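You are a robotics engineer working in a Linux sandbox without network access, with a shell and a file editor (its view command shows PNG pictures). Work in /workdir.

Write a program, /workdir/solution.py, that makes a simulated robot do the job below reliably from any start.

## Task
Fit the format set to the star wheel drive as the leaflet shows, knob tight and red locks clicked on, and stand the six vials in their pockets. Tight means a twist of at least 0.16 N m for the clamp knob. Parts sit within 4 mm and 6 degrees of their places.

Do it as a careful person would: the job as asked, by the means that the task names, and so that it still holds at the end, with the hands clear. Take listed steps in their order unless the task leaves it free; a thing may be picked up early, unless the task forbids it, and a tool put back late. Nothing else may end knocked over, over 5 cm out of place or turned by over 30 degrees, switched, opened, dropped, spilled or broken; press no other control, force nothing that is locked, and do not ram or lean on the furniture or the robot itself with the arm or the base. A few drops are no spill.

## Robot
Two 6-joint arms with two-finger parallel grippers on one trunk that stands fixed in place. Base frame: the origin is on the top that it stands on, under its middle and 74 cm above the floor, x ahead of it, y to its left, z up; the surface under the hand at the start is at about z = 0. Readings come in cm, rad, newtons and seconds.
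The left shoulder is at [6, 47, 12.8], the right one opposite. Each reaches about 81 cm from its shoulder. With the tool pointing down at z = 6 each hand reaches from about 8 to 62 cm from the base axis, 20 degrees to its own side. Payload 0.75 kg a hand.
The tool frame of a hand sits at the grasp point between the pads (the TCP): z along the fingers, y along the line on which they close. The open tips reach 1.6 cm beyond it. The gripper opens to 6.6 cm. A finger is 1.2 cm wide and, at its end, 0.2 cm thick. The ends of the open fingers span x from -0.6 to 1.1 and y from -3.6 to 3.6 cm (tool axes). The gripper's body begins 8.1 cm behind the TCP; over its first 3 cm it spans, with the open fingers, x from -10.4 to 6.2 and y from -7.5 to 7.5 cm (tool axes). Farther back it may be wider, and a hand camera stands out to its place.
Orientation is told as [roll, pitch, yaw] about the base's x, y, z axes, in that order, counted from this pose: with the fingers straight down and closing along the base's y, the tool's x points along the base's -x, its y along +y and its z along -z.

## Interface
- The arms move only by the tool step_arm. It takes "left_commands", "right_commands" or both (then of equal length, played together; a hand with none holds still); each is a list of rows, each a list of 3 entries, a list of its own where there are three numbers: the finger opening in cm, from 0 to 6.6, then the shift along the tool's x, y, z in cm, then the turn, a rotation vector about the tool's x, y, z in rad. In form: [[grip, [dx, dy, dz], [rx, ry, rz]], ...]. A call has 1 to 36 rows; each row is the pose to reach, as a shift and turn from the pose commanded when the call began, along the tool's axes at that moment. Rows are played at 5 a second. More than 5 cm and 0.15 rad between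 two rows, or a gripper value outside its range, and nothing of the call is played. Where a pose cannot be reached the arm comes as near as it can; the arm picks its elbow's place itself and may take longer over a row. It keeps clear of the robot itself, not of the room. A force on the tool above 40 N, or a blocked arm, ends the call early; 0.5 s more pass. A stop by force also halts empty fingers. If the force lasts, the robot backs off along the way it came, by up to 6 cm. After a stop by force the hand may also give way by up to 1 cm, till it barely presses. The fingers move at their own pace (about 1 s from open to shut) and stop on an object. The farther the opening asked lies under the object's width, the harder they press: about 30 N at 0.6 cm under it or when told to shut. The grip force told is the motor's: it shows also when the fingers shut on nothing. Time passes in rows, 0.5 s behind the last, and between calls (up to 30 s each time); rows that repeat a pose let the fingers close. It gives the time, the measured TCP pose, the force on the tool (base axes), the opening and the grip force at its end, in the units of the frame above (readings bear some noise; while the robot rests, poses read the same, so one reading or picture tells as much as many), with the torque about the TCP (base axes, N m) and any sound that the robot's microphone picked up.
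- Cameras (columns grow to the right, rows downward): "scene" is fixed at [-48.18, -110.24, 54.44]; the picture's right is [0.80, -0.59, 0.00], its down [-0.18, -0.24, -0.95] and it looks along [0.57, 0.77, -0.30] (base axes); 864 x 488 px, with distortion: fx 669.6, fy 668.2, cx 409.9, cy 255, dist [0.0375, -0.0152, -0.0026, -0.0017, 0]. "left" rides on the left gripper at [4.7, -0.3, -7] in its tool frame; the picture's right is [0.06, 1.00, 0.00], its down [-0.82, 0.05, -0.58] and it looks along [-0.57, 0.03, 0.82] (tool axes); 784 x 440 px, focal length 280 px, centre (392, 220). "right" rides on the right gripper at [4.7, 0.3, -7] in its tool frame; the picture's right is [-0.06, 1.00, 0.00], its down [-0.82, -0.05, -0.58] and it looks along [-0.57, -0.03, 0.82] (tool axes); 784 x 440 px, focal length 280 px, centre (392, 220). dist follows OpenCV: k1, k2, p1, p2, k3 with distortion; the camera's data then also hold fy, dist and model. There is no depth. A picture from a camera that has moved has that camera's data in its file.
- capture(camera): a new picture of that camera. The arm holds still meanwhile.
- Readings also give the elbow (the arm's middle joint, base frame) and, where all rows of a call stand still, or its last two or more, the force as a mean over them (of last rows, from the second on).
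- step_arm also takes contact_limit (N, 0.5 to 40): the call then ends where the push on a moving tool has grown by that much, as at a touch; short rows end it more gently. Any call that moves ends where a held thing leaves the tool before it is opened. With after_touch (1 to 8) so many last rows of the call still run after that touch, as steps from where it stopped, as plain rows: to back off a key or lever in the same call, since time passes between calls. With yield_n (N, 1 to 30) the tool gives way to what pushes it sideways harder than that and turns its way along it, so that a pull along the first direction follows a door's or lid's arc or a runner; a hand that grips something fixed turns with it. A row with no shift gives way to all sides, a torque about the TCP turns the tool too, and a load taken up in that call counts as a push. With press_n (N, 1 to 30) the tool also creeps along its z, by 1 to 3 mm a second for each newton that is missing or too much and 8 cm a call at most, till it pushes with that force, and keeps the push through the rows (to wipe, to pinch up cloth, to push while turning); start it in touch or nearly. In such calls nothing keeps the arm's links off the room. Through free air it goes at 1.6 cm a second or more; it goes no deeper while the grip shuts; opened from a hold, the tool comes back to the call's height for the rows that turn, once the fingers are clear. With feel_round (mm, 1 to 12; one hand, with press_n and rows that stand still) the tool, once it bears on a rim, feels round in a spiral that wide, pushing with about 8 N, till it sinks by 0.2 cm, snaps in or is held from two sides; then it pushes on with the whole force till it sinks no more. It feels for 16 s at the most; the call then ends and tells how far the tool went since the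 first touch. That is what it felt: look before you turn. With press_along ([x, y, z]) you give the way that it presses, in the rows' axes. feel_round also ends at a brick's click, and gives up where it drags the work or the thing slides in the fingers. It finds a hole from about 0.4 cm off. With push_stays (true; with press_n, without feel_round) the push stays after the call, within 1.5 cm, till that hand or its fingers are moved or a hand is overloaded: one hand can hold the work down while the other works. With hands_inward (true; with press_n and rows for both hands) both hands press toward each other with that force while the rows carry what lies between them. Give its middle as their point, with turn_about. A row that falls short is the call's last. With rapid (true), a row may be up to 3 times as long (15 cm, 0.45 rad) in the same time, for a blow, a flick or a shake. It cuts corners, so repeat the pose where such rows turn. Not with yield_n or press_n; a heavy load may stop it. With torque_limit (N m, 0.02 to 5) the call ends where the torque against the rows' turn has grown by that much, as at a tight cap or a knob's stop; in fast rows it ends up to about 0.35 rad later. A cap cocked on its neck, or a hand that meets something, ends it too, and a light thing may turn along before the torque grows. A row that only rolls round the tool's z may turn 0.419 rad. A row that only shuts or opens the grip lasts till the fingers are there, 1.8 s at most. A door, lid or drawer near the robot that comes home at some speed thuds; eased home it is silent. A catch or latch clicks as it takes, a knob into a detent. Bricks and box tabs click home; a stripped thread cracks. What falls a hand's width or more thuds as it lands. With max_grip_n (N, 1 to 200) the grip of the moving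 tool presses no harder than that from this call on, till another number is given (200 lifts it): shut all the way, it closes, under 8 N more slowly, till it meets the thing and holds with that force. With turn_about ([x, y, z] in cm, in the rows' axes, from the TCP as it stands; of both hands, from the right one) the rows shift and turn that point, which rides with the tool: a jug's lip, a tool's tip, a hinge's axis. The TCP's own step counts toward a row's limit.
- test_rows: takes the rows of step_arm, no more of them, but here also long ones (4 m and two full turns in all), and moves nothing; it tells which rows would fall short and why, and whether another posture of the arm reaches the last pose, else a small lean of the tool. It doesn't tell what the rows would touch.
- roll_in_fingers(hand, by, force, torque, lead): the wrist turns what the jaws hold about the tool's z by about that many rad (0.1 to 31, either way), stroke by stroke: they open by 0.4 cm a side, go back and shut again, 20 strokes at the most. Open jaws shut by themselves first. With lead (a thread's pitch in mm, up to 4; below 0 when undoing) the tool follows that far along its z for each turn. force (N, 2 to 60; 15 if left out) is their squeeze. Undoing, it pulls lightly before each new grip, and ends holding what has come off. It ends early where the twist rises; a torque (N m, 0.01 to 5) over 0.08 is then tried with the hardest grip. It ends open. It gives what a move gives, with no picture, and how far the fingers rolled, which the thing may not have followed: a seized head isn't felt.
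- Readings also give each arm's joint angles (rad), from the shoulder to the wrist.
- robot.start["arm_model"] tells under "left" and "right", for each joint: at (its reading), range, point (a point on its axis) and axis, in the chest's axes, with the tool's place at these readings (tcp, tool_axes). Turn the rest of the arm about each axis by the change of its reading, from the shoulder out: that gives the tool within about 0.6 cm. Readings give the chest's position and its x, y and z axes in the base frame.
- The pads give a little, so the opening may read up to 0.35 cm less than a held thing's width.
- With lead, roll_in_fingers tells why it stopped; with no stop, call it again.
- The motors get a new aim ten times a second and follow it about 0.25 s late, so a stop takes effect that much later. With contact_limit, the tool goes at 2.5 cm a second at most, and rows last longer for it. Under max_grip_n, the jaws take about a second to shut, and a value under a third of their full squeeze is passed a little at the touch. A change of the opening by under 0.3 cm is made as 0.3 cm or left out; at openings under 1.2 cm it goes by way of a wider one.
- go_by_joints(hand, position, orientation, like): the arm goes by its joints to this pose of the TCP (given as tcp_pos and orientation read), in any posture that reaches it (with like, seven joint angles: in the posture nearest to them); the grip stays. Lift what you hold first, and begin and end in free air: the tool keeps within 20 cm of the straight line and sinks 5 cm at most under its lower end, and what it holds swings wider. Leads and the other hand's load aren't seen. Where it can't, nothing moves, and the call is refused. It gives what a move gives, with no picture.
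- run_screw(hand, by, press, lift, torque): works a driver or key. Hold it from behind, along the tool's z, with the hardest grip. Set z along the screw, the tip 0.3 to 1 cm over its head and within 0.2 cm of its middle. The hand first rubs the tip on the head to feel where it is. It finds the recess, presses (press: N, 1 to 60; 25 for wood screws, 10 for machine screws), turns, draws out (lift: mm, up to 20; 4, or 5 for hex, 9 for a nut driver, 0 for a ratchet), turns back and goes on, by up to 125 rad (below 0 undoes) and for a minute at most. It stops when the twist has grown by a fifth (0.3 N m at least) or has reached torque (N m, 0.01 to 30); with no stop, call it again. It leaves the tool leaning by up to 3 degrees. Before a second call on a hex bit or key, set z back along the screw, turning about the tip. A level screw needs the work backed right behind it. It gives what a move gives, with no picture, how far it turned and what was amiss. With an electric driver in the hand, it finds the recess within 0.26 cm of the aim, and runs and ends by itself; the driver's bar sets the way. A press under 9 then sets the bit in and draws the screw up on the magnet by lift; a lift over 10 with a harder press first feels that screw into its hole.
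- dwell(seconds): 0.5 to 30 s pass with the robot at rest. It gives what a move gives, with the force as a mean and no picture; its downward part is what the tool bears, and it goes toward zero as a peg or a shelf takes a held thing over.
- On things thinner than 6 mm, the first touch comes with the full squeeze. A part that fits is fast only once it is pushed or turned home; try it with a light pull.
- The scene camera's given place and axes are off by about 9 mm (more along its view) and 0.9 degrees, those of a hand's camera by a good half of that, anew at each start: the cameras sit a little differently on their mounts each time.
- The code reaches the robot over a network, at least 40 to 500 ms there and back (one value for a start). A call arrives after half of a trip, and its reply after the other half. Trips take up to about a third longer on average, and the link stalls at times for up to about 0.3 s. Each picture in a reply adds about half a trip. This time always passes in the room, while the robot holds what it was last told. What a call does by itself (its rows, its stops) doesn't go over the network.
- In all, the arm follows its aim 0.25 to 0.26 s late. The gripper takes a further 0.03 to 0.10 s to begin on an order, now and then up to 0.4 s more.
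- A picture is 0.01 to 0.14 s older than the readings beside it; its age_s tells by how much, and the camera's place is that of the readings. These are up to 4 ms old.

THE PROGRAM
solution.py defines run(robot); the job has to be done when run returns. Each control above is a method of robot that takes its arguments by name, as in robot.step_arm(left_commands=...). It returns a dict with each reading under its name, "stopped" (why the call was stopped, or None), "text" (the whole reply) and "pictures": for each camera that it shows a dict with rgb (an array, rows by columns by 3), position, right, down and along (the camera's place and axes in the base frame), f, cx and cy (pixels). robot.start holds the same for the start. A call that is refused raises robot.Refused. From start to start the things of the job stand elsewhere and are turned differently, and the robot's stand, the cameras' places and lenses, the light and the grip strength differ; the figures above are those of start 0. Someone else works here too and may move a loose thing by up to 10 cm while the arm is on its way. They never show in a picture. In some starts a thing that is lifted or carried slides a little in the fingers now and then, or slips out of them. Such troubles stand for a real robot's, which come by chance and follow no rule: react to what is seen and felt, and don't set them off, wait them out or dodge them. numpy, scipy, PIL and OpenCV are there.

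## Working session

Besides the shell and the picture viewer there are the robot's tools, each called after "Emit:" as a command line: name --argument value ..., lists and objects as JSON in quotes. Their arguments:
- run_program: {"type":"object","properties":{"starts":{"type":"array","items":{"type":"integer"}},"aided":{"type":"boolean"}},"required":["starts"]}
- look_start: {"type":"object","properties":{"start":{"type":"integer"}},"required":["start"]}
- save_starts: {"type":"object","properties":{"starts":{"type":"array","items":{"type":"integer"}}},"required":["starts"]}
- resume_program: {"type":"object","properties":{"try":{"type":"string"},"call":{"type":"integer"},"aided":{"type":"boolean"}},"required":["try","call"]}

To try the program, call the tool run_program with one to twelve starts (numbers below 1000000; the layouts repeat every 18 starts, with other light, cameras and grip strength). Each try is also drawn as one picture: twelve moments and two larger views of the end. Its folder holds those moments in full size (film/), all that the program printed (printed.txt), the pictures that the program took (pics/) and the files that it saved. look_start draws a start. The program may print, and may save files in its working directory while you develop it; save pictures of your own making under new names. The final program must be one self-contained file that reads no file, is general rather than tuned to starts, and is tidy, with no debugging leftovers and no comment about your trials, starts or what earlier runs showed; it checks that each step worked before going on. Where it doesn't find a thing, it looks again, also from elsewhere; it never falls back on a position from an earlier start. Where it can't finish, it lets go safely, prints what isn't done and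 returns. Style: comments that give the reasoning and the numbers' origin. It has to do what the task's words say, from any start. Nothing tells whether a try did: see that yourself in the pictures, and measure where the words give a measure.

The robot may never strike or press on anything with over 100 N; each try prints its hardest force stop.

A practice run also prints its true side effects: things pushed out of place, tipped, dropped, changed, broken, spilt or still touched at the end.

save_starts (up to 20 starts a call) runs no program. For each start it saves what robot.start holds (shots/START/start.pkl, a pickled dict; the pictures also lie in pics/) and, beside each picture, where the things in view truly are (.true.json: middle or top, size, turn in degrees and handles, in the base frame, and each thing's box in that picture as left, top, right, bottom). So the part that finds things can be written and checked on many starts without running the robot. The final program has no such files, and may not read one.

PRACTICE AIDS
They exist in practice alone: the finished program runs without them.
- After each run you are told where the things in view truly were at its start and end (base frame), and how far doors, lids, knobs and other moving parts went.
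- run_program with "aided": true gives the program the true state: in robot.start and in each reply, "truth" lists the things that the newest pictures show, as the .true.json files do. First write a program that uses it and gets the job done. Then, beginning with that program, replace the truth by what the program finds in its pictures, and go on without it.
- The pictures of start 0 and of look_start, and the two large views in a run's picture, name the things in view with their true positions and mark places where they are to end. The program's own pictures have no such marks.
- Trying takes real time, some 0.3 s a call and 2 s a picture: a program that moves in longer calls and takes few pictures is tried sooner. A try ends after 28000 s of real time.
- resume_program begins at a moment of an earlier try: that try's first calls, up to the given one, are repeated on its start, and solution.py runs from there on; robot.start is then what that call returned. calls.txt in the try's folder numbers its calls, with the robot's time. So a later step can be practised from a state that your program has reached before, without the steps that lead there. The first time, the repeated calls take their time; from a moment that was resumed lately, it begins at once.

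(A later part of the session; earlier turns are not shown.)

Emit:
run_program --starts '[0,8,12]' --aided true

```text
start 0: the program ran to its end; ended at 1671 s after 706 calls; force stops 0; side effects: none; picture: runs/017_start0/film.png
truly, at the start (base frame, cm): bronze thrust ring middle [45.5, 37.9, 1.6], turned 157.0 degrees; thick steel washer middle [40.2, 45.6, 0.4], turned -43.0 degrees; star wheel middle [19.3, 20.4, 1.1], turned -88.0 degrees; star wheel middle [37.2, 18.5, 1.1], turned -110.0 degrees; curved guide middle [28.5, -22.4, 0.7], turned -82.0 degrees; curved guide middle [27.1, -30.7, 0.7], turned -88.0 degrees; test vial middle [38.6, -40.2, 3.9], turned -78.0 degrees; test vial middle [19.0, -44.8, 3.9], turned 137.0 degrees; test vial middle [41.7, -25.8, 3.9], turned 155.0 degrees; test vial middle [56.4, -30.0, 3.9], turned -14.0 degrees; test vial middle [19.9, -38.6, 3.9], turned -81.0 degrees; test vial middle [40.0, -53.4, 3.9], turned 11.0 degrees; clamp knob middle [20.1, 39.6, 1.6], turned 163.0 degrees; quick lock middle [11.4, -2.1, 1.1], turned 18.0 degrees; quick lock middle [10.8, -19.1, 1.1], turned -117.0 degrees; quick lock middle [13.6, 3.6, 1.1], turned 64.0 degrees
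truly, at the end (base frame, cm): thick steel washer middle [40.2, 45.6, 0.4], turned -43.0 degrees; star wheel middle [28.0, -4.0, 3.1], turned 0.0 degrees; star wheel middle [37.2, 16.4, 1.1], turned -112.0 degrees; curved guide middle [28.5, -22.4, 0.7], turned -82.0 degrees; curved guide middle [27.1, -30.7, 0.7], turned -88.0 degrees; test vial middle [38.6, -40.2, 3.9], turned -78.0 degrees; test vial middle [19.0, -44.8, 3.9], turned 137.0 degrees; test vial middle [41.7, -25.8, 3.9], turned 155.0 degrees; test vial middle [56.4, -30.0, 3.9], turned -14.0 degrees; test vial middle [19.9, -38.6, 3.9], turned -81.0 degrees; test vial middle [40.0, -53.4, 3.9], turned 11.0 degrees; clamp knob middle [20.1, 39.6, 1.6], turned 163.0 degrees; quick lock middle [11.4, -2.1, 1.1], turned 18.0 degrees; quick lock middle [10.8, -19.1, 1.1], turned -117.0 degrees; quick lock middle [13.6, 3.6, 1.1], turned 64.0 degrees; quick lock middle [-0.8, -21.4, 1.1], turned -71.0 degrees
real 1600 s; cpu 205 calls 706 pics 156

start 8: the program ran to its end; ended at 1152 s after 465 calls; force stops 0; side effects: none; picture: runs/017_start8/film.png
truly, at the start (base frame, cm): bronze thrust ring middle [46.2, 40.7, 1.6], turned 145.0 degrees; thick steel washer middle [39.3, 37.4, 1.6], turned -63.0 degrees; star wheel middle [12.5, 15.1, 1.1], turned -118.0 degrees; star wheel middle [42.2, 23.5, 1.1], turned -110.0 degrees; curved guide middle [33.0, -18.7, 0.7], turned -90.0 degrees; curved guide middle [36.9, -25.9, 0.7], turned -91.0 degrees; test vial middle [29.8, -33.4, 3.9], turned -36.0 degrees; test vial middle [36.0, -38.0, 3.9], turned -85.0 degrees; test vial middle [7.9, -18.3, 3.9], turned -68.0 degrees; test vial middle [33.0, -47.1, 3.9], turned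 -92.0 degrees; test vial middle [59.2, -27.6, 3.9], turned -121.0 degrees; test vial middle [44.9, -40.6, 3.9], turned -159.0 degrees; clamp knob middle [19.2, 36.5, 1.6], turned 165.0 degrees; quick lock middle [16.0, -11.5, 1.1], turned 124.0 degrees; quick lock middle [45.8, -7.6, 1.1], turned -178.0 degrees; quick lock middle [13.6, -6.2, 1.1], turned 107.0 degrees
truly, at the end (base frame, cm): bronze thrust ring middle [33.0, 0.9, 1.6], turned 172.0 degrees; thick steel washer middle [39.4, 37.3, 1.6], turned -63.0 degrees; star wheel middle [12.4, 15.2, 1.1], turned -118.0 degrees; star wheel middle [42.2, 23.6, 1.1], turned -110.0 degrees; curved guide middle [33.0, -18.7, 0.7], turned -90.0 degrees; curved guide middle [36.9, -25.9, 0.7], turned -91.0 degrees; test vial middle [29.8, -33.4, 3.9], turned -36.0 degrees; test vial middle [36.0, -38.0, 3.9], turned -85.0 degrees; test vial middle [7.9, -18.3, 3.9], turned -68.0 degrees; test vial middle [33.0, -47.1, 3.9], turned -92.0 degrees; test vial middle [59.2, -27.6, 3.9], turned -121.0 degrees; test vial middle [44.9, -40.6, 3.9], turned -159.0 degrees; clamp knob middle [19.2, 36.5, 1.6], turned 165.0 degrees; quick lock middle [16.0, -11.5, 1.1], turned 124.0 degrees; quick lock middle [17.0, 1.9, 1.1], turned -74.0 degrees; quick lock middle [13.6, -6.2, 1.1], turned 107.0 degrees
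real 1125 s; cpu 179 calls 465 pics 106

start 12: the program ran to its end; ended at 1463 s after 692 calls; force stops 0; side effects: none; picture: runs/017_start12/film.png
truly, at the start (base frame, cm): bronze thrust ring middle [35.5, 44.7, 0.4], turned -103.0 degrees; thick steel washer middle [17.4, 2.7, 0.4], turned -172.0 degrees; star wheel middle [22.2, 22.6, 1.1], turned 10.0 degrees; star wheel middle [47.2, 18.5, 1.1], turned -110.0 degrees; curved guide middle [39.4, -22.3, 0.7], turned -96.0 degrees; curved guide middle [38.8, -33.8, 0.7], turned -76.0 degrees; test vial middle [52.7, -44.5, 3.9], turned -56.0 degrees; test vial middle [38.0, -43.2, 3.9], turned -137.0 degrees; test vial middle [14.4, -8.0, 3.9], turned -18.0 degrees; test vial middle [64.3, -32.6, 3.9], turned -36.0 degrees; test vial middle [20.1, -39.8, 3.9], turned -61.0 degrees; test vial middle [51.2, -14.5, 3.9], turned -142.0 degrees; clamp knob middle [30.0, 35.8, 1.8], turned -123.0 degrees; quick lock middle [26.3, 10.4, 1.1], turned -104.0 degrees; quick lock middle [22.3, -28.0, 1.1], turned -57.0 degrees; quick lock middle [23.9, -16.0, 1.1], turned 164.0 degrees
truly, at the end (base frame, cm): thick steel washer middle [17.4, 2.7, 0.4], turned -172.0 degrees; star wheel middle [38.0, -4.0, 3.1], turned 90.0 degrees; star wheel middle [48.7, 19.8, 1.1], turned -112.0 degrees; curved guide middle [39.4, -22.3, 0.7], turned -96.0 degrees; curved guide middle [38.8, -33.8, 0.7], turned -76.0 degrees; test vial middle [52.7, -44.5, 3.9], turned -56.0 degrees; test vial middle [38.0, -43.2, 3.9], turned -137.0 degrees; test vial middle [14.4, -8.0, 3.9], turned -18.0 degrees; test vial middle [64.3, -32.6, 3.9], turned -36.0 degrees; test vial middle [20.1, -39.8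, 3.9], turned -61.0 degrees; test vial middle [24.6, 4.7, 3.9], turned -129.0 degrees; clamp knob middle [30.0, 35.8, 1.8], turned -123.0 degrees; quick lock middle [26.3, 10.4, 1.1], turned -104.0 degrees; quick lock middle [22.3, -28.0, 1.1], turned -57.0 degrees; quick lock middle [23.9, -16.0, 1.1], turned 164.0 degrees; quick lock middle [55.7, -31.4, 1.1], turned 168.0 degrees
real 1444 s; cpu 202 calls 692 pics 152
```

```bash
cd /workdir; ls; ls runs | tail -20; wc -l src/*.py; wc runs/017_start*/out.txt
```

```text
__pycache__
dev
pics
runs
shots
solution.py
src
start0
tools_montage.py
viz
010_start2
011_start2
012_start2
013_start2
014_start2
015_start0
015_start10
015_start12
015_start14
015_start15
015_start5
015_start7
015_start8
015_start9
016_start0
016_start12
016_start8
017_start0
017_start12
017_start8
   85 src/a_geom.py
  133 src/b_shape.py
  135 src/c_parts.py
  173 src/d_vision.py
  247 src/e_arm.py
   72 src/f_calib.py
  134 src/g_bench.py
  136 src/g_find.py
  166 src/h_plan.py
  121 src/i_travel.py
  131 src/j_cell.py
  303 src/m_job.py
 1836 total
  244  3473 17843 runs/017_start0/out.txt
  239  3482 17905 runs/017_start12/out.txt
  149  2133 10976 runs/017_start8/out.txt
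  632  9088 46724 total
```

```bash
cd /workdir; cat src/m_job.py
```

```text
# ---------------------------------------------------------------- the job

TIGHT = 0.26         # N m over the free run: the 0.16 that is asked, and the 0.1 that the wrist's friction may hide
VIAL_TOP = 8.6       # the hand looks for a part from over the highest loose thing, a standing vial


class Job(Cell):
    def __init__(self, robot):
        super().__init__(robot)
        self.seats = []

    # -- handling a part

    def take(self, move):
        """Looks at the part from close by, and shuts the fingers on it if it is still where the plan has it."""
        arm, thing, planned = move.arm, move.thing, move.thing.X
        self.travel(arm, stand_off(arm, planned @ move.grasp, VIAL_TOP), opening=OPEN)
        view = arm.look()
        for kind in dict.fromkeys([thing.kind, VIAL]):
            update(self.bench, [view], kind)
        step = gap(thing.X, planned)
        if thing.lost or norm(step[:3]) > 1.5 or norm(step[3:]) > 0.3:
            raise Trouble('it is not where it was')
        self.travel(arm, thing.X @ move.grasp, opening=move.opening)
        stopped = arm.set_grip(0)['stopped']
        arm.width = move.width
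        if stopped or not arm.grips:
            arm.set_grip(move.opening)
            raise Trouble('the fingers missed it')
        arm.load, arm.hold = thing, inv(arm.tool) @ thing.X

    def check_hold(self, arm):
        """Measures how the part sits in the fingers; it may have slid, or turned about the pads."""
        kind, view = arm.load.kind, arm.look()
        if not arm.grips:
            raise Trouble('it has slipped out of the fingers')
        pad = pose([0.3, 0, FINGER_TIP - kind.depth])
        spins = np.linspace(-0.12, 0.12, 5) * (4 if kind is KNOB else 1) if kind.period else [0]
        turned = [pad @ pose(R=ry(pitch)) @ inv(pad) @ arm.hold @ pose(R=rz(spin))
                  for pitch in np.arange(-0.4, 0.41, 0.1) for spin in spins]
        poses = [view.tool @ pose([x, 0, z]) @ H for x in np.arange(-1, 1.1, 0.2) for z in np.arange(-0.8, 1.3, 0.2) for H in turned]
        sigma = [0.2, 0.1, 0.2, 0.02, 0.1, 0.03]
        screens = self.bench.screens(without=arm.load)
        fits = [Fit([view], kind.model, X, sigma, screens, axes=view.tool[:3, :3])
                for X in [view.tool @ arm.hold, *best_places(view, kind.model, poses, 3, 5)]]
        # As a rule it hasn't moved, so another place has to fit clearly better.
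        fit = max(fits, key=lambda fit: fit.quality + 0.04 * (fit is fits[0]))
        if fit.quality < 0.35:
            raise Trouble('it is not to be seen in the fingers')
        arm.hold = inv(view.tool) @ fit.X
        return view

    def let_go(self, arm, X, opening):
        """Leaves the part at X, and backs off to where the camera sees it."""
        arm.relax()
        arm.set_grip(opening)
        arm.load.X, arm.load = X, None
        self.travel(arm, stand_off(arm, arm.tool, SAFE_HEIGHT), rise=3.5)
        arm.set_grip(OPEN)

    def put_down(self, arm, X):
        """Sets the part down at X with a light touch."""
        self.travel(arm, lifted(X, 3) @ inv(arm.hold), rise=4)
        with contextlib.suppress(Trouble):
            self.check_hold(arm)
        if not arm.grips:
            raise Trouble('it has slipped out of the fingers')
        arm.move(lifted(X, 1) @ inv(arm.hold), 1.5)
        arm.sink(lifted(X, -0.3) @ inv(arm.hold), 0.5)
        self.let_go(arm, X, min(arm.width + 1.1, OPEN))

    def free_hand(self):
        """After trouble: puts back what the hand still holds, or notes where it fell, and lifts the hand."""
        arm = self.out
        if arm.load and arm.grips:
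            return self.put_down(arm, arm.load.X)
        if arm.load:
            arm.load.X, arm.load.lost = lifted(arm.held, -arm.load.kind.lowest(arm.held)[2]), True
            arm.load = None
        if arm.grip == 0:
            arm.relax()
            arm.set_grip(min(arm.opening + 1.1, OPEN))
        if apply(arm.tool, UP * FINGER_TIP)[2] < VIAL_TOP - 1:
            self.travel(arm, stand_off(arm, arm.tool, SAFE_HEIGHT), rise=3.5)

    # -- fitting a part

    def aim(self, view, seat, goal):
        """The goal, set right by what this very picture shows of the plate, or for a vial of the upper wheel."""
        arm, wheel = view.arm, self.seats[2].thing if seat.kind is VIAL else None
        model, X = (WHEEL.model, wheel.X) if wheel else (PLATE, self.bench.drive)
        screens = [(t.kind.solid, t.X) for t in self.bench.things if t.fitted and t is not wheel]
        fit = Fit([view], model, X, [0.1, 0.1, 0.03, 0.002, 0.002, 0.02 if wheel else 0.004],
                  screens + [(seat.kind.solid, view.tool @ arm.hold)])
        if fit.quality < 0.5:
            return goal
        shift = apply(fit.X @ inv(X), goal[:3, 3]) - goal[:3, 3]
        return nudge(goal, np.r_[shift[:2], 0, 0, 0, gap(fit.X, X)[5]])

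    def descend(self, arm, seat, goal):
        """Lowers the part a cm at a time, so that it never presses with much over 5 N; where it catches, it is rubbed in."""
        twist = 0.02 * (seat.kind in (WHEEL, GUIDE))
        while arm.grips and not self.is_down(arm, seat):
            before = arm.held[2, 3]
            aim = max(min(before - 1, seat.mouth - 0.7), goal[2, 3] - 0.4)
            arm.sink(lifted(goal, aim - goal[2, 3]) @ inv(arm.hold), 0.4)
            caught = min(before, seat.mouth) - 0.3
            for reach, rows in ((0.2, 18), (0.35, 36)):
                if arm.held[2, 3] > caught and not self.is_down(arm, seat):
                    arm.rub(reach, rows, twist)
            if arm.held[2, 3] > caught:
                return

    @staticmethod
    def is_down(arm, seat):
        """A lock stops about 0.4 cm short of its seat until it is pressed."""
        return arm.held[2, 3] < seat.X[2, 3] + (0.65 if seat.kind is LOCK else 0.25)

    def insert(self, arm, seat, goal):
        def over(height):
            return lifted(goal, height - goal[2, 3]) @ inv(arm.hold)

        entered = norm(gap(arm.held, goal)[:2]) < 0.4 and arm.held[2, 3] < seat.mouth - 0.3
        for attempt in range(3):
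            if attempt:
                arm.relax()
                arm.move(lifted(arm.tool, seat.top + 1.5 - arm.held[2, 3]), 1.5)
            elif not entered:
                self.travel(arm, over(seat.top + 1.5), rise=4)
            if attempt or not entered:
                aimed = self.aim(self.check_hold(arm), seat, goal)
                if not arm.reaches(over(goal[2, 3]), 59):
                    raise Trouble('it has turned too far in the fingers')
                if seat.top > seat.mouth or norm(gap(arm.held, goal)[:2]) > 0.5:
                    arm.move(lifted(aimed, seat.top + 0.8 - goal[2, 3]) @ inv(arm.hold), 1.5)
                arm.move(lifted(aimed, seat.mouth + 0.4 - goal[2, 3]) @ inv(arm.hold), 1.5)
            arm.heard = ''
            self.descend(arm, seat, goal if entered and not attempt else aimed)
            # The arm's height alone doesn't tell, as the part may have been pushed up between the fingers.
            self.check_hold(arm)
            if self.is_down(arm, seat):
                return
        arm.relax()
        arm.move(lifted(arm.tool, seat.top + 1.5 - arm.held[2, 3]), 1.5)
        raise Trouble("it doesn't go in")

    def click(self, arm):
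        """Presses a lock home, with 2 N more at each step and 25 N at the most."""
        for _ in range(10):
            if 'snap' in arm.heard or 'click' in arm.heard:
                return True
            arm.push(0.4)
        return False

    def screw(self, arm, opening):
        """Turns the knob on, stroke by stroke, until the twist says that it is tight.

        Six turns lie between the thread's start and the washer. The fingers go back by whole sixths of a
        turn, so that they meet the lobes alike each time.
        """
        free = []
        for stroke in range(14):
            if arm.q[5] < 2.0:
                stopped = arm.roll(2.3 - arm.q[5], 0.25, torque_limit=0.12)['stopped']
                if not stopped:
                    free.append(arm.twist)
            # A stop by torque springs back, so the last bit goes in small steps that don't stop.
            running = np.median(free) if free else 0.1
            for step in range(20):
                if arm.q[5] > 2.9 or not (stopped and step < 5 or arm.twist > running + 0.05):
                    break
                arm.roll(0.06, 0.06)
                if arm.twist > running + TIGHT:
                    return True
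            if arm.q[5] > 1.0:
                arm.relax()
                arm.set_grip(opening)
                arm.roll(-pi / 3 * ((arm.q[5] + 2.95) // (pi / 3)), 0.4)
                arm.set_grip(0)
                if not arm.grips:
                    break
        return False

    def fit(self, move, seat):
        """Brings the part that the hand has taken into its seat, makes it fast, lets go and checks that it sits."""
        arm, thing, goal, fast = move.arm, move.thing, move.goal, True
        self.insert(arm, seat, goal)
        if seat.kind is LOCK:
            fast = self.click(arm)
        if seat.kind is KNOB:
            # From the first turn on the knob hangs on its thread and must not be lifted.
            thing.X, arm.load = goal, None
            fast = self.screw(arm, move.opening)
            arm.load, goal = thing, lifted(goal, KNOB_HOME - KNOB_START)
        self.let_go(arm, goal, move.opening)
        thing.X, thing.lost = self.seen_at([arm.look()], thing, goal)
        if thing.lost or not fast:
            raise Trouble("it doesn't sit as it should" if fast else "it isn't fast")
        thing.fitted, seat.thing = True, thing

    def seen_at(self, views, thing, goal):
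        """The part's pose as the pictures show it, and whether it is missing from the goal: 4 mm and 6 degrees are allowed."""
        kind, screens = thing.kind, self.bench.screens(without=thing)
        spins = np.arange(0, pi / 3, 0.15) if kind is KNOB else [0]
        fit = max((Fit([view], kind.model, goal @ pose(R=rz(spin)), [0.1, 0.1, 0.15, 0.015, 0.015, 0.05], screens)
                   for view in views for spin in spins), key=lambda fit: fit.quality * (fit.count > 20))
        step = gap(fit.X, goal)
        if fit.quality < 0.4 or norm(step[:2]) > 0.4 or abs(step[2]) > 0.4 or lean_of(fit.X) > 0.1:
            return goal, True
        # Only the turn about its axis is free; the rest is known better from the seat.
        return goal @ pose(R=rz(heading((inv(goal) @ fit.X)[:3, 0]))), False

    # -- the order of things

    def next_move(self, seat, whim):
        """The next move toward filling a seat, and whether it is the last one."""
        def planner(thing):
            return Planner(self.arms, self.bench, thing, whim)

        def aside(thing):
            return planner(thing).stopover(next(s for s in self.seats if s.kind is thing.kind and not s.thing))

        loose = [t for t in self.bench.loose() if not t.lost]
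        in_the_way = [t for t in loose if self.bench.in_the_way(t)]
        move = cheapest(aside(t) for t in in_the_way if t.kind is not seat.kind)
        if move:
            return move, False
        things = [t for t in in_the_way if t.kind is seat.kind] or [t for t in loose if t.kind is seat.kind]
        if not things:
            raise Trouble('it is not to be found')
        direct = cheapest(planner(t).to_seat(seat) for t in things)
        if direct and direct.cost < 10 + 2 * whim:
            return direct, True
        # Setting a part down on the way costs time, but both moves may then be easy ones.
        move = cheapest(aside(t) for t in things)
        if direct and (not move or direct.cost < move.cost + 3):
            return direct, True
        # Where the fingers can't get at a part, a neighbour makes room.
        neighbours = [t for t in loose if t not in things and min(norm(t.middle - u.middle) for u in things) < 14]
        neighbours.sort(key=lambda t: min(norm(t.middle - u.middle) for u in things))
        move = move or next(filter(None, map(aside, neighbours)), None)
        if not move:
            raise Trouble('no hand can get at it')
        return move, False

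    def fill(self, seat):
        troubles = 0
        for _ in range(16):
            try:
                self.free_hand()
                for kind in KINDS:
                    # A lost part of another kind is sought once, as it may now stand in the way.
                    if any(t.lost and (kind is seat.kind or not t.sought) for t in self.bench.loose(kind)):
                        self.search(kind)
                move, last = self.next_move(seat, troubles // 2 * 2)
                self.take(move)
                if last:
                    return self.fit(move, seat)
                self.put_down(move.arm, move.goal)
            except Trouble as trouble:
                print(f'{seat.kind.name}: {trouble}')
                troubles += 1
                if troubles == 9:
                    break
        raise Trouble(f'the {seat.kind.name} could not be fitted')

    def follow_wheels(self):
        """The wheels have 3 degrees of play on the shaft, so the pockets are taken from how they stand now."""
        wheels = [seat.thing for seat in self.seats if seat.kind is WHEEL]
        views = self.look_at(norm(self.lookout.spots - self.bench.drive[:3, 3], axis=1) < 8, 1)
        for wheel in wheels:
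            wheel.X = self.seen_at(views, wheel, wheel.X)[0]
        drive = self.bench.drive
        turn = np.mean([wrap(gap(wheel.X, drive)[5], pi / 4) for wheel in wheels])
        for seat, turned in zip(self.seats, seats_on(drive @ pose(R=rz(turn)))):
            if seat.kind is VIAL:
                seat.X = turned.X

    def do(self):
        self.survey()
        self.seats = seats_on(self.bench.drive)
        for seat in self.seats:
            if seat is self.seats[-VIAL.count]:
                self.follow_wheels()
            self.fill(seat)

    def finish(self):
        """Empties the hand, takes it to its rest and tells what is left undone."""
        if self.out:
            for step in (self.free_hand, self.free_hand, lambda: self.travel(self.out, self.rest_pose(self.out), opening=OPEN)):
                with contextlib.suppress(Trouble):
                    step()
        left = [seat.kind.name for seat in self.seats if not seat.thing] if self.seats else ['everything']
        print('not done: ' + ', '.join(left) if left else 'the format set is fitted')


def run(robot):
    job = Job(robot)
    try:
        job.do()
    except Trouble as trouble:
        print(f'giving up: {trouble}')
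    job.finish()
```

```bash
cd /workdir; head -120 runs/017_start8/out.txt | cut -c1-200; cat dev/x_job.py
```

```text
survey t174 cpu133 [33.2 0.8 0.1] missing []
== bronze ring call 65 t174
 take c65 p29 lock r tilt 20 cost 6 at [46.1 -7.8 -0.0] to [17.0 1.5 0.0] seen [0.0 0.6 0.0 -0.1 0.0 -0.0] down [1.8 -1.0 -0.8] open 2.03
  hold p30 q0.75 0.76 [0.1 -1.1 -1.2 -0.1 0.5 0.1] open 2.03 z 2.91
 take c78 p31 bronz l tilt -20 cost 10 at [46.2 40.7 1.2] to [33.2 0.8 1.2] seen [-1.0 -0.7 1.5 -0.1 0.1 -0.0] down [-2.5 -0.7 -0.1] open 4.01
  hold p32 q0.93 0.93 [0.2 1.0 -2.1 -0.4 1.0 -0.2] open 3.99 z 9.63
  aim q0.60 n172 [-0.3 0.3 -0.0]
  descend from [-1.0 -1.5 51.3 -0.1 -0.1 -0.0] 5.21[-0.7 -0.4] 4.20 3.21 2.19 1.47 1.47 R1.48[-0.0 -1.5] R1.48[0.1 -1.4] end [0.1 -1.4 2.8 -0.7 -0.2 0.4]
  hold p33 q0.92 0.90 [-0.1 0.0 0.3 0.1 0.2 0.1] open 3.99 z 1.45
  seen p34  q0.94 n72 [-0.2 -0.9 2.5 0.0 -0.0 0.3]
== star wheel call 101 t292
 take c101 p35 star  l tilt 10 cost 3 at [42.2 23.3 -0.0] to [33.2 0.8 2.0] seen [0.4 1.8 1.5 0.0 -0.3 -0.1] down [-1.7 -0.8 -1.0] open 4.1
  hold p36 q0.58 0.58 [-0.5 -1.7 -0.1 -0.0 -0.1 0.0] open 4.1 z 9.82
  aim q0.00 n0 [0.0 0.0 0.0]
  descend from [0.6 0.6 44.3 -0.2 -0.2 -0.0] 6.31[1.7 -1.7] R6.31[1.7 -2.4] R6.27[0.3 -1.7] end [0.3 -1.7 42.7 -1.3 -0.6 -0.1]
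  hold p37 q0.59 0.59 [1.4 -0.1 -0.3 0.2 4.1 -0.1] open 4.1 z 6.26
  hold p38 q0.58 0.58 [0.0 0.0 0.0 0.0 0.0 -0.0] open 4.1 z 9.78
  aim q0.00 n0 [0.0 0.0 0.0]
  descend from [1.5 0.2 45.7 -0.2 -0.5 0.1] 6.32[1.4 -2.7] R6.33[0.5 -4.8] R6.31[-0.1 -5.8] end [-0.1 -5.8 43.1 -1.7 -0.7 0.3]
  hold p39 q0.60 0.60 [0.4 -0.0 -0.1 0.1 1.5 0.0] open 4.1 z 6.31
  hold p40 q0.58 0.58 [-0.0 -0.0 0.0 -0.0 -0.0 0.0] open 4.1 z 9.71
  aim q0.00 n0 [0.0 0.0 0.0]
  descend from [1.5 -1.4 44.8 -0.4 -0.1 0.0] 6.33[1.7 -2.1] R6.34[1.0 -3.7] R6.33[-0.1 -5.8] end [-0.1 -5.8 43.3 -1.6 -0.6 0.0]
  hold p41 q0.59 0.59 [1.1 0.0 0.0 0.0 3.1 -0.2] open 4.1 z 6.30
star wheel: it doesn't go in
  hold p42 q0.57 0.57 [0.0 0.0 -0.1 0.0 0.1 -0.0] open 4.1 z 3.21
 take c141 p43 star  l tilt 10 cost 3 at [42.2 23.5 0.1] to [33.2 0.8 2.0] seen [-2.0 -1.5 -0.1 -0.0 -0.0 0.3] down [-0.6 -0.4 -1.1] open 4.1
  hold p44 q0.56 0.56 [-0.3 -0.6 -0.1 -0.1 0.1 -0.0] open 4.1 z 9.65
  aim q0.00 n0 [0.0 0.0 0.0]
  descend from [-0.2 -0.3 43.5 -0.2 0.2 -0.0] 6.31[1.7 -3.0] R6.31[1.1 -4.6] R6.32[0.1 -5.8] end [0.1 -5.8 43.2 -1.9 -0.9 0.7]
  hold p45 q0.60 0.60 [0.8 -0.0 -0.1 0.1 2.2 0.0] open 4.1 z 6.32
  hold p46 q0.58 0.58 [-0.0 -0.0 -0.0 0.0 -0.0 0.0] open 4.1 z 9.74
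  aim q0.00 n0 [0.0 0.0 0.0]
  descend from [0.7 -0.3 45.4 -0.1 -0.4 0.4] 6.33[1.2 -3.1] R6.31[1.3 -4.0] R6.32[-0.1 -5.6] end [-0.1 -5.6 43.2 -1.7 -0.6 0.0]
  hold p47 q0.58 0.58 [0.4 0.0 -0.1 0.1 1.6 0.1] open 4.1 z 6.32
  hold p48 q0.57 0.57 [-0.0 -0.0 0.0 0.0 -0.0 -0.0] open 4.1 z 9.68
  aim q0.00 n0 [0.0 0.0 0.0]
  descend from [1.4 -0.3 44.5 -0.2 0.1 -0.1] 6.33[2.1 -1.8] R6.33[2.3 -2.8] R6.28[-0.0 -1.0] end [-0.0 -1.0 42.8 -0.7 -0.8 0.7]
  hold p49 q0.58 0.58 [1.1 -0.0 -0.1 0.0 3.3 0.0] open 4.1 z 6.26
star wheel: it doesn't go in
  hold p50 q0.56 0.56 [0.0 0.1 -0.0 0.1 0.1 0.0] open 4.1 z 3.17
 take c181 p51 star  l tilt 10 cost 4 at [42.0 23.4 0.1] to [33.2 0.8 2.0] seen [3.3 1.7 0.1 0.0 -0.0 0.5] down [-1.8 -1.6 -0.8] open 4.1
  hold p52 q0.59 0.59 [-0.3 -2.3 -0.1 -0.0 -0.2 0.1] open 4.1 z 9.83
  aim q0.00 n0 [0.0 0.0 0.0]
  descend from [0.6 0.4 43.0 0.1 0.1 -0.2] 6.24[1.5 -2.7] R6.25[1.0 -4.1] R6.26[0.1 -5.4] end [0.1 -5.4 42.6 -1.3 -1.0 0.4]
  hold p53 q0.60 0.60 [1.1 -0.0 -0.5 0.0 3.6 -0.2] open 4.1 z 6.29
  hold p54 q0.59 0.60 [0.0 -0.0 0.0 -0.0 0.0 -0.0] open 4.1 z 9.79
  aim q0.00 n0 [0.0 0.0 0.0]
  descend from [0.7 -2.0 45.7 -0.3 -0.1 0.1] 6.35[1.3 -2.6] R6.33[2.4 -2.9] R6.26[-0.0 -1.0] end [-0.0 -1.0 42.6 -1.2 -0.4 0.1]
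  hold p55 q0.60 0.60 [1.0 -0.0 -0.2 0.1 3.2 -0.1] open 4.1 z 6.25
  hold p56 q0.57 0.57 [-0.0 -0.0 0.0 -0.0 -0.0 0.0] open 4.1 z 9.63
  aim q0.00 n0 [0.0 0.0 0.0]
  descend from [-0.3 -1.0 45.9 -0.4 -0.4 -0.2] 6.35[0.8 -3.2] R6.31[1.4 -3.8] R6.32[0.2 -5.5] end [0.2 -5.5 43.2 -1.6 -0.6 0.2]
  hold p57 q0.59 0.59 [0.5 -0.0 -0.1 -0.0 1.7 -0.1] open 4.1 z 6.31
star wheel: it doesn't go in
  hold p58 q0.56 0.56 [0.0 0.1 0.0 0.0 -0.0 0.0] open 4.1 z 3.20
 take c221 p59 star  l tilt 10 cost 4 at [42.4 23.5 0.1] to [33.2 0.8 2.0] seen [-1.8 -2.0 -0.2 -0.0 -0.0 0.2] down [-0.9 -0.6 -0.2] open 4.1
  hold p60 q0.58 0.58 [-0.8 -0.9 -0.3 -0.0 -0.0 0.0] open 4.1 z 9.74
  aim q0.00 n0 [0.0 0.0 0.0]
  descend from [0.7 -0.5 43.4 -0.1 -0.1 -0.1] 6.21[1.4 -2.9] R6.22[1.2 -4.0] R6.21[0.0 -5.4] end [0.0 -5.4 42.1 -1.7 -1.1 -0.1]
  hold p61 q0.60 0.60 [0.9 0.0 -0.8 0.0 3.6 0.0] open 4.1 z 6.28
  hold p62 q0.59 0.59 [-0.0 -0.0 -0.0 0.0 -0.0 0.0] open 4.1 z 9.70
  aim q0.00 n0 [0.0 0.0 0.0]
  descend from [0.8 -1.0 44.1 -0.2 -0.1 0.2] 6.31[1.4 -2.1] R6.36[1.6 -3.3] R6.29[0.2 -1.3] end [0.2 -1.3 42.9 -1.3 -0.2 0.2]
  hold p63 q0.59 0.59 [1.3 -0.0 -0.1 0.1 3.5 0.2] open 4.1 z 6.27
  hold p64 q0.56 0.57 [-0.0 0.0 0.0 0.1 -0.0 -0.0] open 4.1 z 9.73
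  aim q0.00 n0 [0.0 0.0 0.0]
  descend from [0.5 0.6 43.9 -0.2 0.0 0.2] 6.36[1.6 -3.1] R6.34[1.2 -4.0] R6.31[-0.2 -5.3] end [-0.2 -5.3 43.1 -1.5 -0.8 0.2]
  hold p65 q0.57 0.58 [0.5 0.0 -0.0 -0.0 1.7 0.0] open 4.1 z 6.30
star wheel: it doesn't go in
  hold p66 q0.54 0.55 [0.0 0.0 -0.0 0.0 -0.0 0.0] open 4.1 z 3.24
 take c261 p67 star  l tilt 10 cost 4 at [42.2 23.3 0.1] to [33.2 0.8 2.0] seen [-4.6 -3.3 0.1 -0.0 0.2 0.0] down [-0.8 -2.6 0.3] open 4.1
  hold p68 q0.58 0.58 [-0.5 -2.5 -0.1 -0.1 -0.3 -0.1] open 4.1 z 9.57
  aim q0.77 n43 [0.1 0.2 0.1]
  descend from [0.5 -0.7 43.1 0.1 0.1 0.1] 6.18[1.8 -2.9] R6.14[2.1 -3.1] R6.14[2.3 -3.1] end [2.3 -3.1 41.4 -1.3 -1.2 -0.2]
  hold p69 q0.60 0.60 [1.0 -0.1 -1.8 0.8 3.8 1.5] open 4.1 z 6.29
  hold p70 q0.60 0.60 [-0.0 0.0 0.1 0.0 0.0 0.0] open 4.1 z 9.85
  aim q0.64 n42 [0.4 0.6 0.0]
  descend from [-0.8 -0.2 46.1 -0.3 -0.1 -0.2] 6.34[1.1 -3.4] R6.31[1.6 -3.6] R6.32[2.0 -3.4] end [2.0 -3.4 43.2 -1.6 -0.9 0.4]
  hold p71 q0.60 0.60 [0.5 -0.0 -0.1 0.1 1.7 0.2] open 4.1 z 6.32
  hold p72 q0.60 0.60 [-0.0 0.0 0.0 0.0 -0.1 -0.0] open 4.1 z 9.67
  aim q0.68 n45 [0.2 0.3 0.1]
  descend from [-0.1 -2.0 46.2 -0.3 -0.2 -0.2] 6.34[0.2 -2.8] R6.34[1.5 -3.5] R6.32[2.2 -3.4] end [2.2 -3.4 43.2 -1.7 -0.7 0.4]
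  hold p73 q0.61 0.61 [1.2 -0.0 0.0 0.5 3.8 1.9] open 4.1 z 6.28
star wheel: it doesn't go in
  hold p74 q0.59 0.59 [0.1 -0.0 0.0 -0.0 0.1 0.0] open 4.1 z 3.07
 take c301 p75 star  l tilt 10 cost 4 at [41.7 23.0 0.1] to [33.2 0.8 2.0] seen [3.9 4.6 0.1 0.0 -0.0 -0.9] down [0.4 -0.0 -1.3] open 4.1
  hold p76 q0.59 0.59 [-0.6 0.4 -0.0 -0.1 -0.1 0.0] open 4.1 z 9.60
  aim q0.71 n40 [-0.1 0.4 0.0]
  descend from [1.6 0.0 44.1 -0.3 -0.1 0.7] 6.28[1.6 -1.9] R6.30[2.2 -3.5] R6.29[1.3 -5.0] end [1.3 -5.0 42.9 -1.6 -1.1 -0.2]
  hold p77 q0.59 0.59 [1.4 0.0 -0.3 -0.0 3.6 0.1] open 4.1 z 6.29
  hold p78 q0.59 0.59 [-0.0 0.0 0.0 0.0 -0.0 0.0] open 4.1 z 9.73
  aim q0.70 n37 [0.2 0.7 0.0]
  descend from [-0.4 -2.5 44.7 -0.2 -0.3 0.2] 6.32[-0.5 -3.1] R6.34[1.8 -3.7] R6.30[0.4 -1.4] end [0.4 -1.4 43.0 -1.2 -0.5 -0.2]
  hold p79 q0.61 0.61 [0.9 -0.0 -0.1 0.0 3.0 0.1] open 4.1 z 6.28
  hold p80 q0.60 0.60 [-0.0 0.0 0.0 -0.0 -0.0 -0.0] open 4.1 z 9.79
  aim q0.65 n36 [0.2 0.2 0.1]
  descend from [0.4 1.0 44.5 -0.4 -0.3 0.2] 6.32[0.5 0.5] R6.33[0.9 -4.2] R6.34[-0.2 -5.6] end [-0.2 -5.6 43.4 -1.3 -0.8 -0.4]
  hold p81 q0.59 0.59 [1.1 0.0 -0.1 0.0 3.3 0.1] open 4.1 z 6.32
star wheel: it doesn't go in
  hold p82 q0.57 0.57 [0.0 -0.0 0.0 -0.1 0.1 0.0] open 4.1 z 3.18
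 take c341 p83 star  l tilt 0 cost 5 at [12.6 14.9 -0.0] to [33.2 0.8 2.0] seen [-0.0 -0.6 0.8 -0.1 -0.1 0.1] down [2.1 -0.2 -1.0] open 4.1
  hold p84 q0.58 0.58 [0.1 2.1 -0.3 -0.2 -0.3 0.2] open 4.1 z 10.53
  aim q0.71 n66 [-0.3 0.3 0.0]
  descend from [1.5 0.3 43.2 0.1 -0.4 0.1] 6.29[1.9 -0.6] R6.27[2.5 -2.3] R6.24[0.4 0.1] end [0.4 0.1 42.4 -0.7 -0.0 0.2]
  hold p85 q0.58 0.61 [0.3 0.0 -0.3 0.2 0.9 0.2] open 4.1 z 6.27
  hold p86 q0.58 0.60 [-0.0 -0.0 0.1 0.0 -0.0 0.0] open 4.1 z 10.02
  aim q0.70 n72 [-0.1 0.1 0.0]
  descend from [-0.4 0.2 45.3 -0.1 -0.3 0.2] 6.25[-0.3 0.3] R6.26[-0.1 0.1] R6.26[0.1 0.1] end [0.1 0.1 42.6 -0.6 -0.1 -0.0]
  hold p87 q0.58 0.59 [0.2 0.0 -0.0 -0.0 0.6 0.1] open 4.1 z 6.26
  hold p88 q0.59 0.59 [-0.0 0.0 0.0 0.1 -0.0 0.0] open 4.1 z 9.60
  aim q0.69 n75 [-0.1 0.3 -0.0]
  descend from [0.6 -0.2 43.8 -0.2 0.1 0.4] 6.31[1.0 -1.5] R6.32[1.3 -3.4] R6.27[-0.0 -0.1] end [-0.0 -0.1 42.7 -0.6 -0.6 -0.2]
  hold p89 q0.59 0.61 [0.2 -0.0 -0.0 -0.0 0.5 0.1] open 4.1 z 6.27
star wheel: it doesn't go in
  hold p90 q0.64 0.64 [-0.1 0.0 -0.0 0.1 -0.1 0.0] open 4.1 z 3.26
 take c381 p91 star  l tilt 0 cost 5 at [12.6 14.8 0.1] to [33.2 0.8 2.0] seen [-4.5 1.0 0.3 -0.1 -0.0 -0.2] down [-1.8 1.0 0.6] open 4.1
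  hold p92 q0.60 0.60 [-0.1 -1.9 0.2 -0.0 -0.2 0.1] open 4.1 z 10.03
  aim q0.73 n73 [0.2 0.6 -0.0]
  descend from [1.5 -0.9 43.4 0.1 -0.1 0.1] 6.30[1.3 -1.0] R6.26[-0.6 -0.2] R6.33[-3.1 -2.4] end [-3.1 -2.4 43.3 -1.1 -0.6 -0.5]


# ---- tracing
MM = np.array([10, 10, 10, 57.3, 57.3, 57.3])
def traced(cls, name):
    def deco(f):
        old = getattr(cls, name) if cls else globals()[name]
        def new(*a, **k): return f(old, *a, **k)
        setattr(cls, name, new) if cls else globals().__setitem__(name, new)
    return deco
def now(): return next(c[2]['time_s'] for c in LOG['calls'][::-1] if 'time_s' in c[2])
def V(a): return '[' + ' '.join('%.1f' % x for x in a) + ']'
def snap(job):
    LOG.setdefault('snap', []).append(dict(call=ROBOT.n, things=[(t.kind.name, t.X, t.lost, t.fitted) for t in job.bench.things], seats=[(s.X, job.bench.things.index(s.thing) if s.thing else None) for s in job.seats],
        board=job.bench.board, leaflet=job.bench.leaflet, place=job.calibration.place, arms=[(a.errors, a.grey, a.lag, a.grip, a.biases[-9:]) for a in job.arms], out=job.out.name))
@traced(Job, 'survey')
def _(old, job):
    old(job); LOG['cal'] = (job.calibration.place, [a.errors for a in job.arms]); globals()['JOB'] = job
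    print('survey t%.0f cpu%.0f' % (now(), time.process_time()), V(job.calibration.place * [1, 1, 57.3]), 'missing', [t.kind.name for t in job.bench.things if t.lost])
@traced(Job, 'fill')
def _(old, job, seat):
    snap(job); print('== %s call %d t%.0f' % (seat.kind.name, ROBOT.n, now())); return old(job, seat)
@traced(Job, 'search')
def _(old, job, kind):
    n = ROBOT.caps; before = {t: t.X for t in job.bench.loose(kind) if t.lost}; old(job, kind)
    print(' search', kind.name, ROBOT.caps - n, 'pics', ['LOST' if t.lost else (V(t.middle), 'lean %.0f' % (57.3 * lean_of(t.X)), 'was', X is not None and V(X[:3, 3])) for t, X in before.items()])
@traced(Job, 'take')
def _(old, job, m):
    X = m.thing.X; n = ROBOT.n
    try: old(job, m)
    finally: print(' take c%d p%d %s %s tilt %.0f cost %.0f at %s to %s seen %s' % (n, ROBOT.caps, m.thing.kind.name[:5], m.arm.name[0], m.tilt * 57.3, m.cost, V(X[:3, 3]), V(m.goal[:3, 3]), V(gap(m.thing.X, X) * MM)), 'down', V(gap(m.arm.tool, m.thing.X @ m.grasp)[:3] * 10), 'open', m.arm.opening)
@traced(Job, 'check_hold')
def _(old, job, arm):
    H = arm.hold; n = len(LOG['fits'])
    try: return old(job, arm)
    finally: print('  hold p%d q%s' % (ROBOT.caps, ' '.join('%.2f' % f['q'] for f in LOG['fits'][n:n + 1] + sorted(LOG['fits'][n + 1:], key=lambda f: -f['q'])[:1])), V(gap(arm.hold, H) * MM), 'open', arm.opening, 'z %.2f' % arm.held[2, 3])
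@traced(Job, 'aim')
def _(old, job, view, seat, goal):
    r = old(job, view, seat, goal); f = LOG['fits'][-1]; print('  aim q%.2f n%d' % (f['q'], f['n']), V((gap(r, goal) * MM)[[0, 1, 5]])); return r
TRACE = []
@traced(Job, 'descend')
def _(old, job, arm, seat, goal):
    TRACE.clear(); TRACE.append(goal); h = V(gap(arm.held, goal) * MM)
    try: return old(job, arm, seat, goal)
    finally: print('  descend from', h, ' '.join(TRACE[1:]), 'end', V(gap(arm.held, goal) * MM)); TRACE.clear()
for name in ('sink', 'rub'):
    @traced(Arm, name)
    def _(old, arm, *a, name=name):
        r = old(arm, *a)
        if TRACE: TRACE.append('%s%.2f' % (name[0].upper() if name == 'rub' else '', arm.held[2, 3]) + (V(gap(arm.held, TRACE[0])[:2] * 10) if len(TRACE) == 1 or name == 'rub' else ''))
        return r
@traced(Job, 'click')
def _(old, job, arm):
    n = ROBOT.n; r = old(job, arm); print('  click', r, ROBOT.n - n, 'pushes', repr(arm.heard), 'z %.2f' % arm.held[2, 3]); return r
ROLLS = []
@traced(Arm, 'roll')
def _(old, arm, angle, *a, **k):
    r = old(arm, angle, *a, **k); ROLLS.append(('|' if angle < 0 else '%.2f%s@%.1f' % (arm.twist, 'S' * bool(r['stopped']), arm.q[5]))); return r
@traced(Job, 'screw')
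def _(old, job, arm, opening):
    ROLLS.clear(); r = old(job, arm, opening); print('  screw', r, ' '.join(ROLLS), repr(arm.heard)); return r
@traced(Job, 'seen_at')
def _(old, job, views, thing, goal):
    n = len(LOG['fits']); r = old(job, views, thing, goal); f = max(LOG['fits'][n:], key=lambda f: f['q'] * (f['n'] > 20))
    print('  seen p%d %s q%.2f n%d' % (ROBOT.caps, 'MISSING' * r[1], f['q'], f['n']), V(gap(f['X'], goal) * MM)); return r
@traced(Job, 'finish')
def _(old, job):
    old(job); print('end t%.0f cpu%.0f' % (now(), time.process_time()), 'heard', [(i, c[2]['heard']) for i, c in enumerate(LOG['calls']) if c[2].get('heard')])
```

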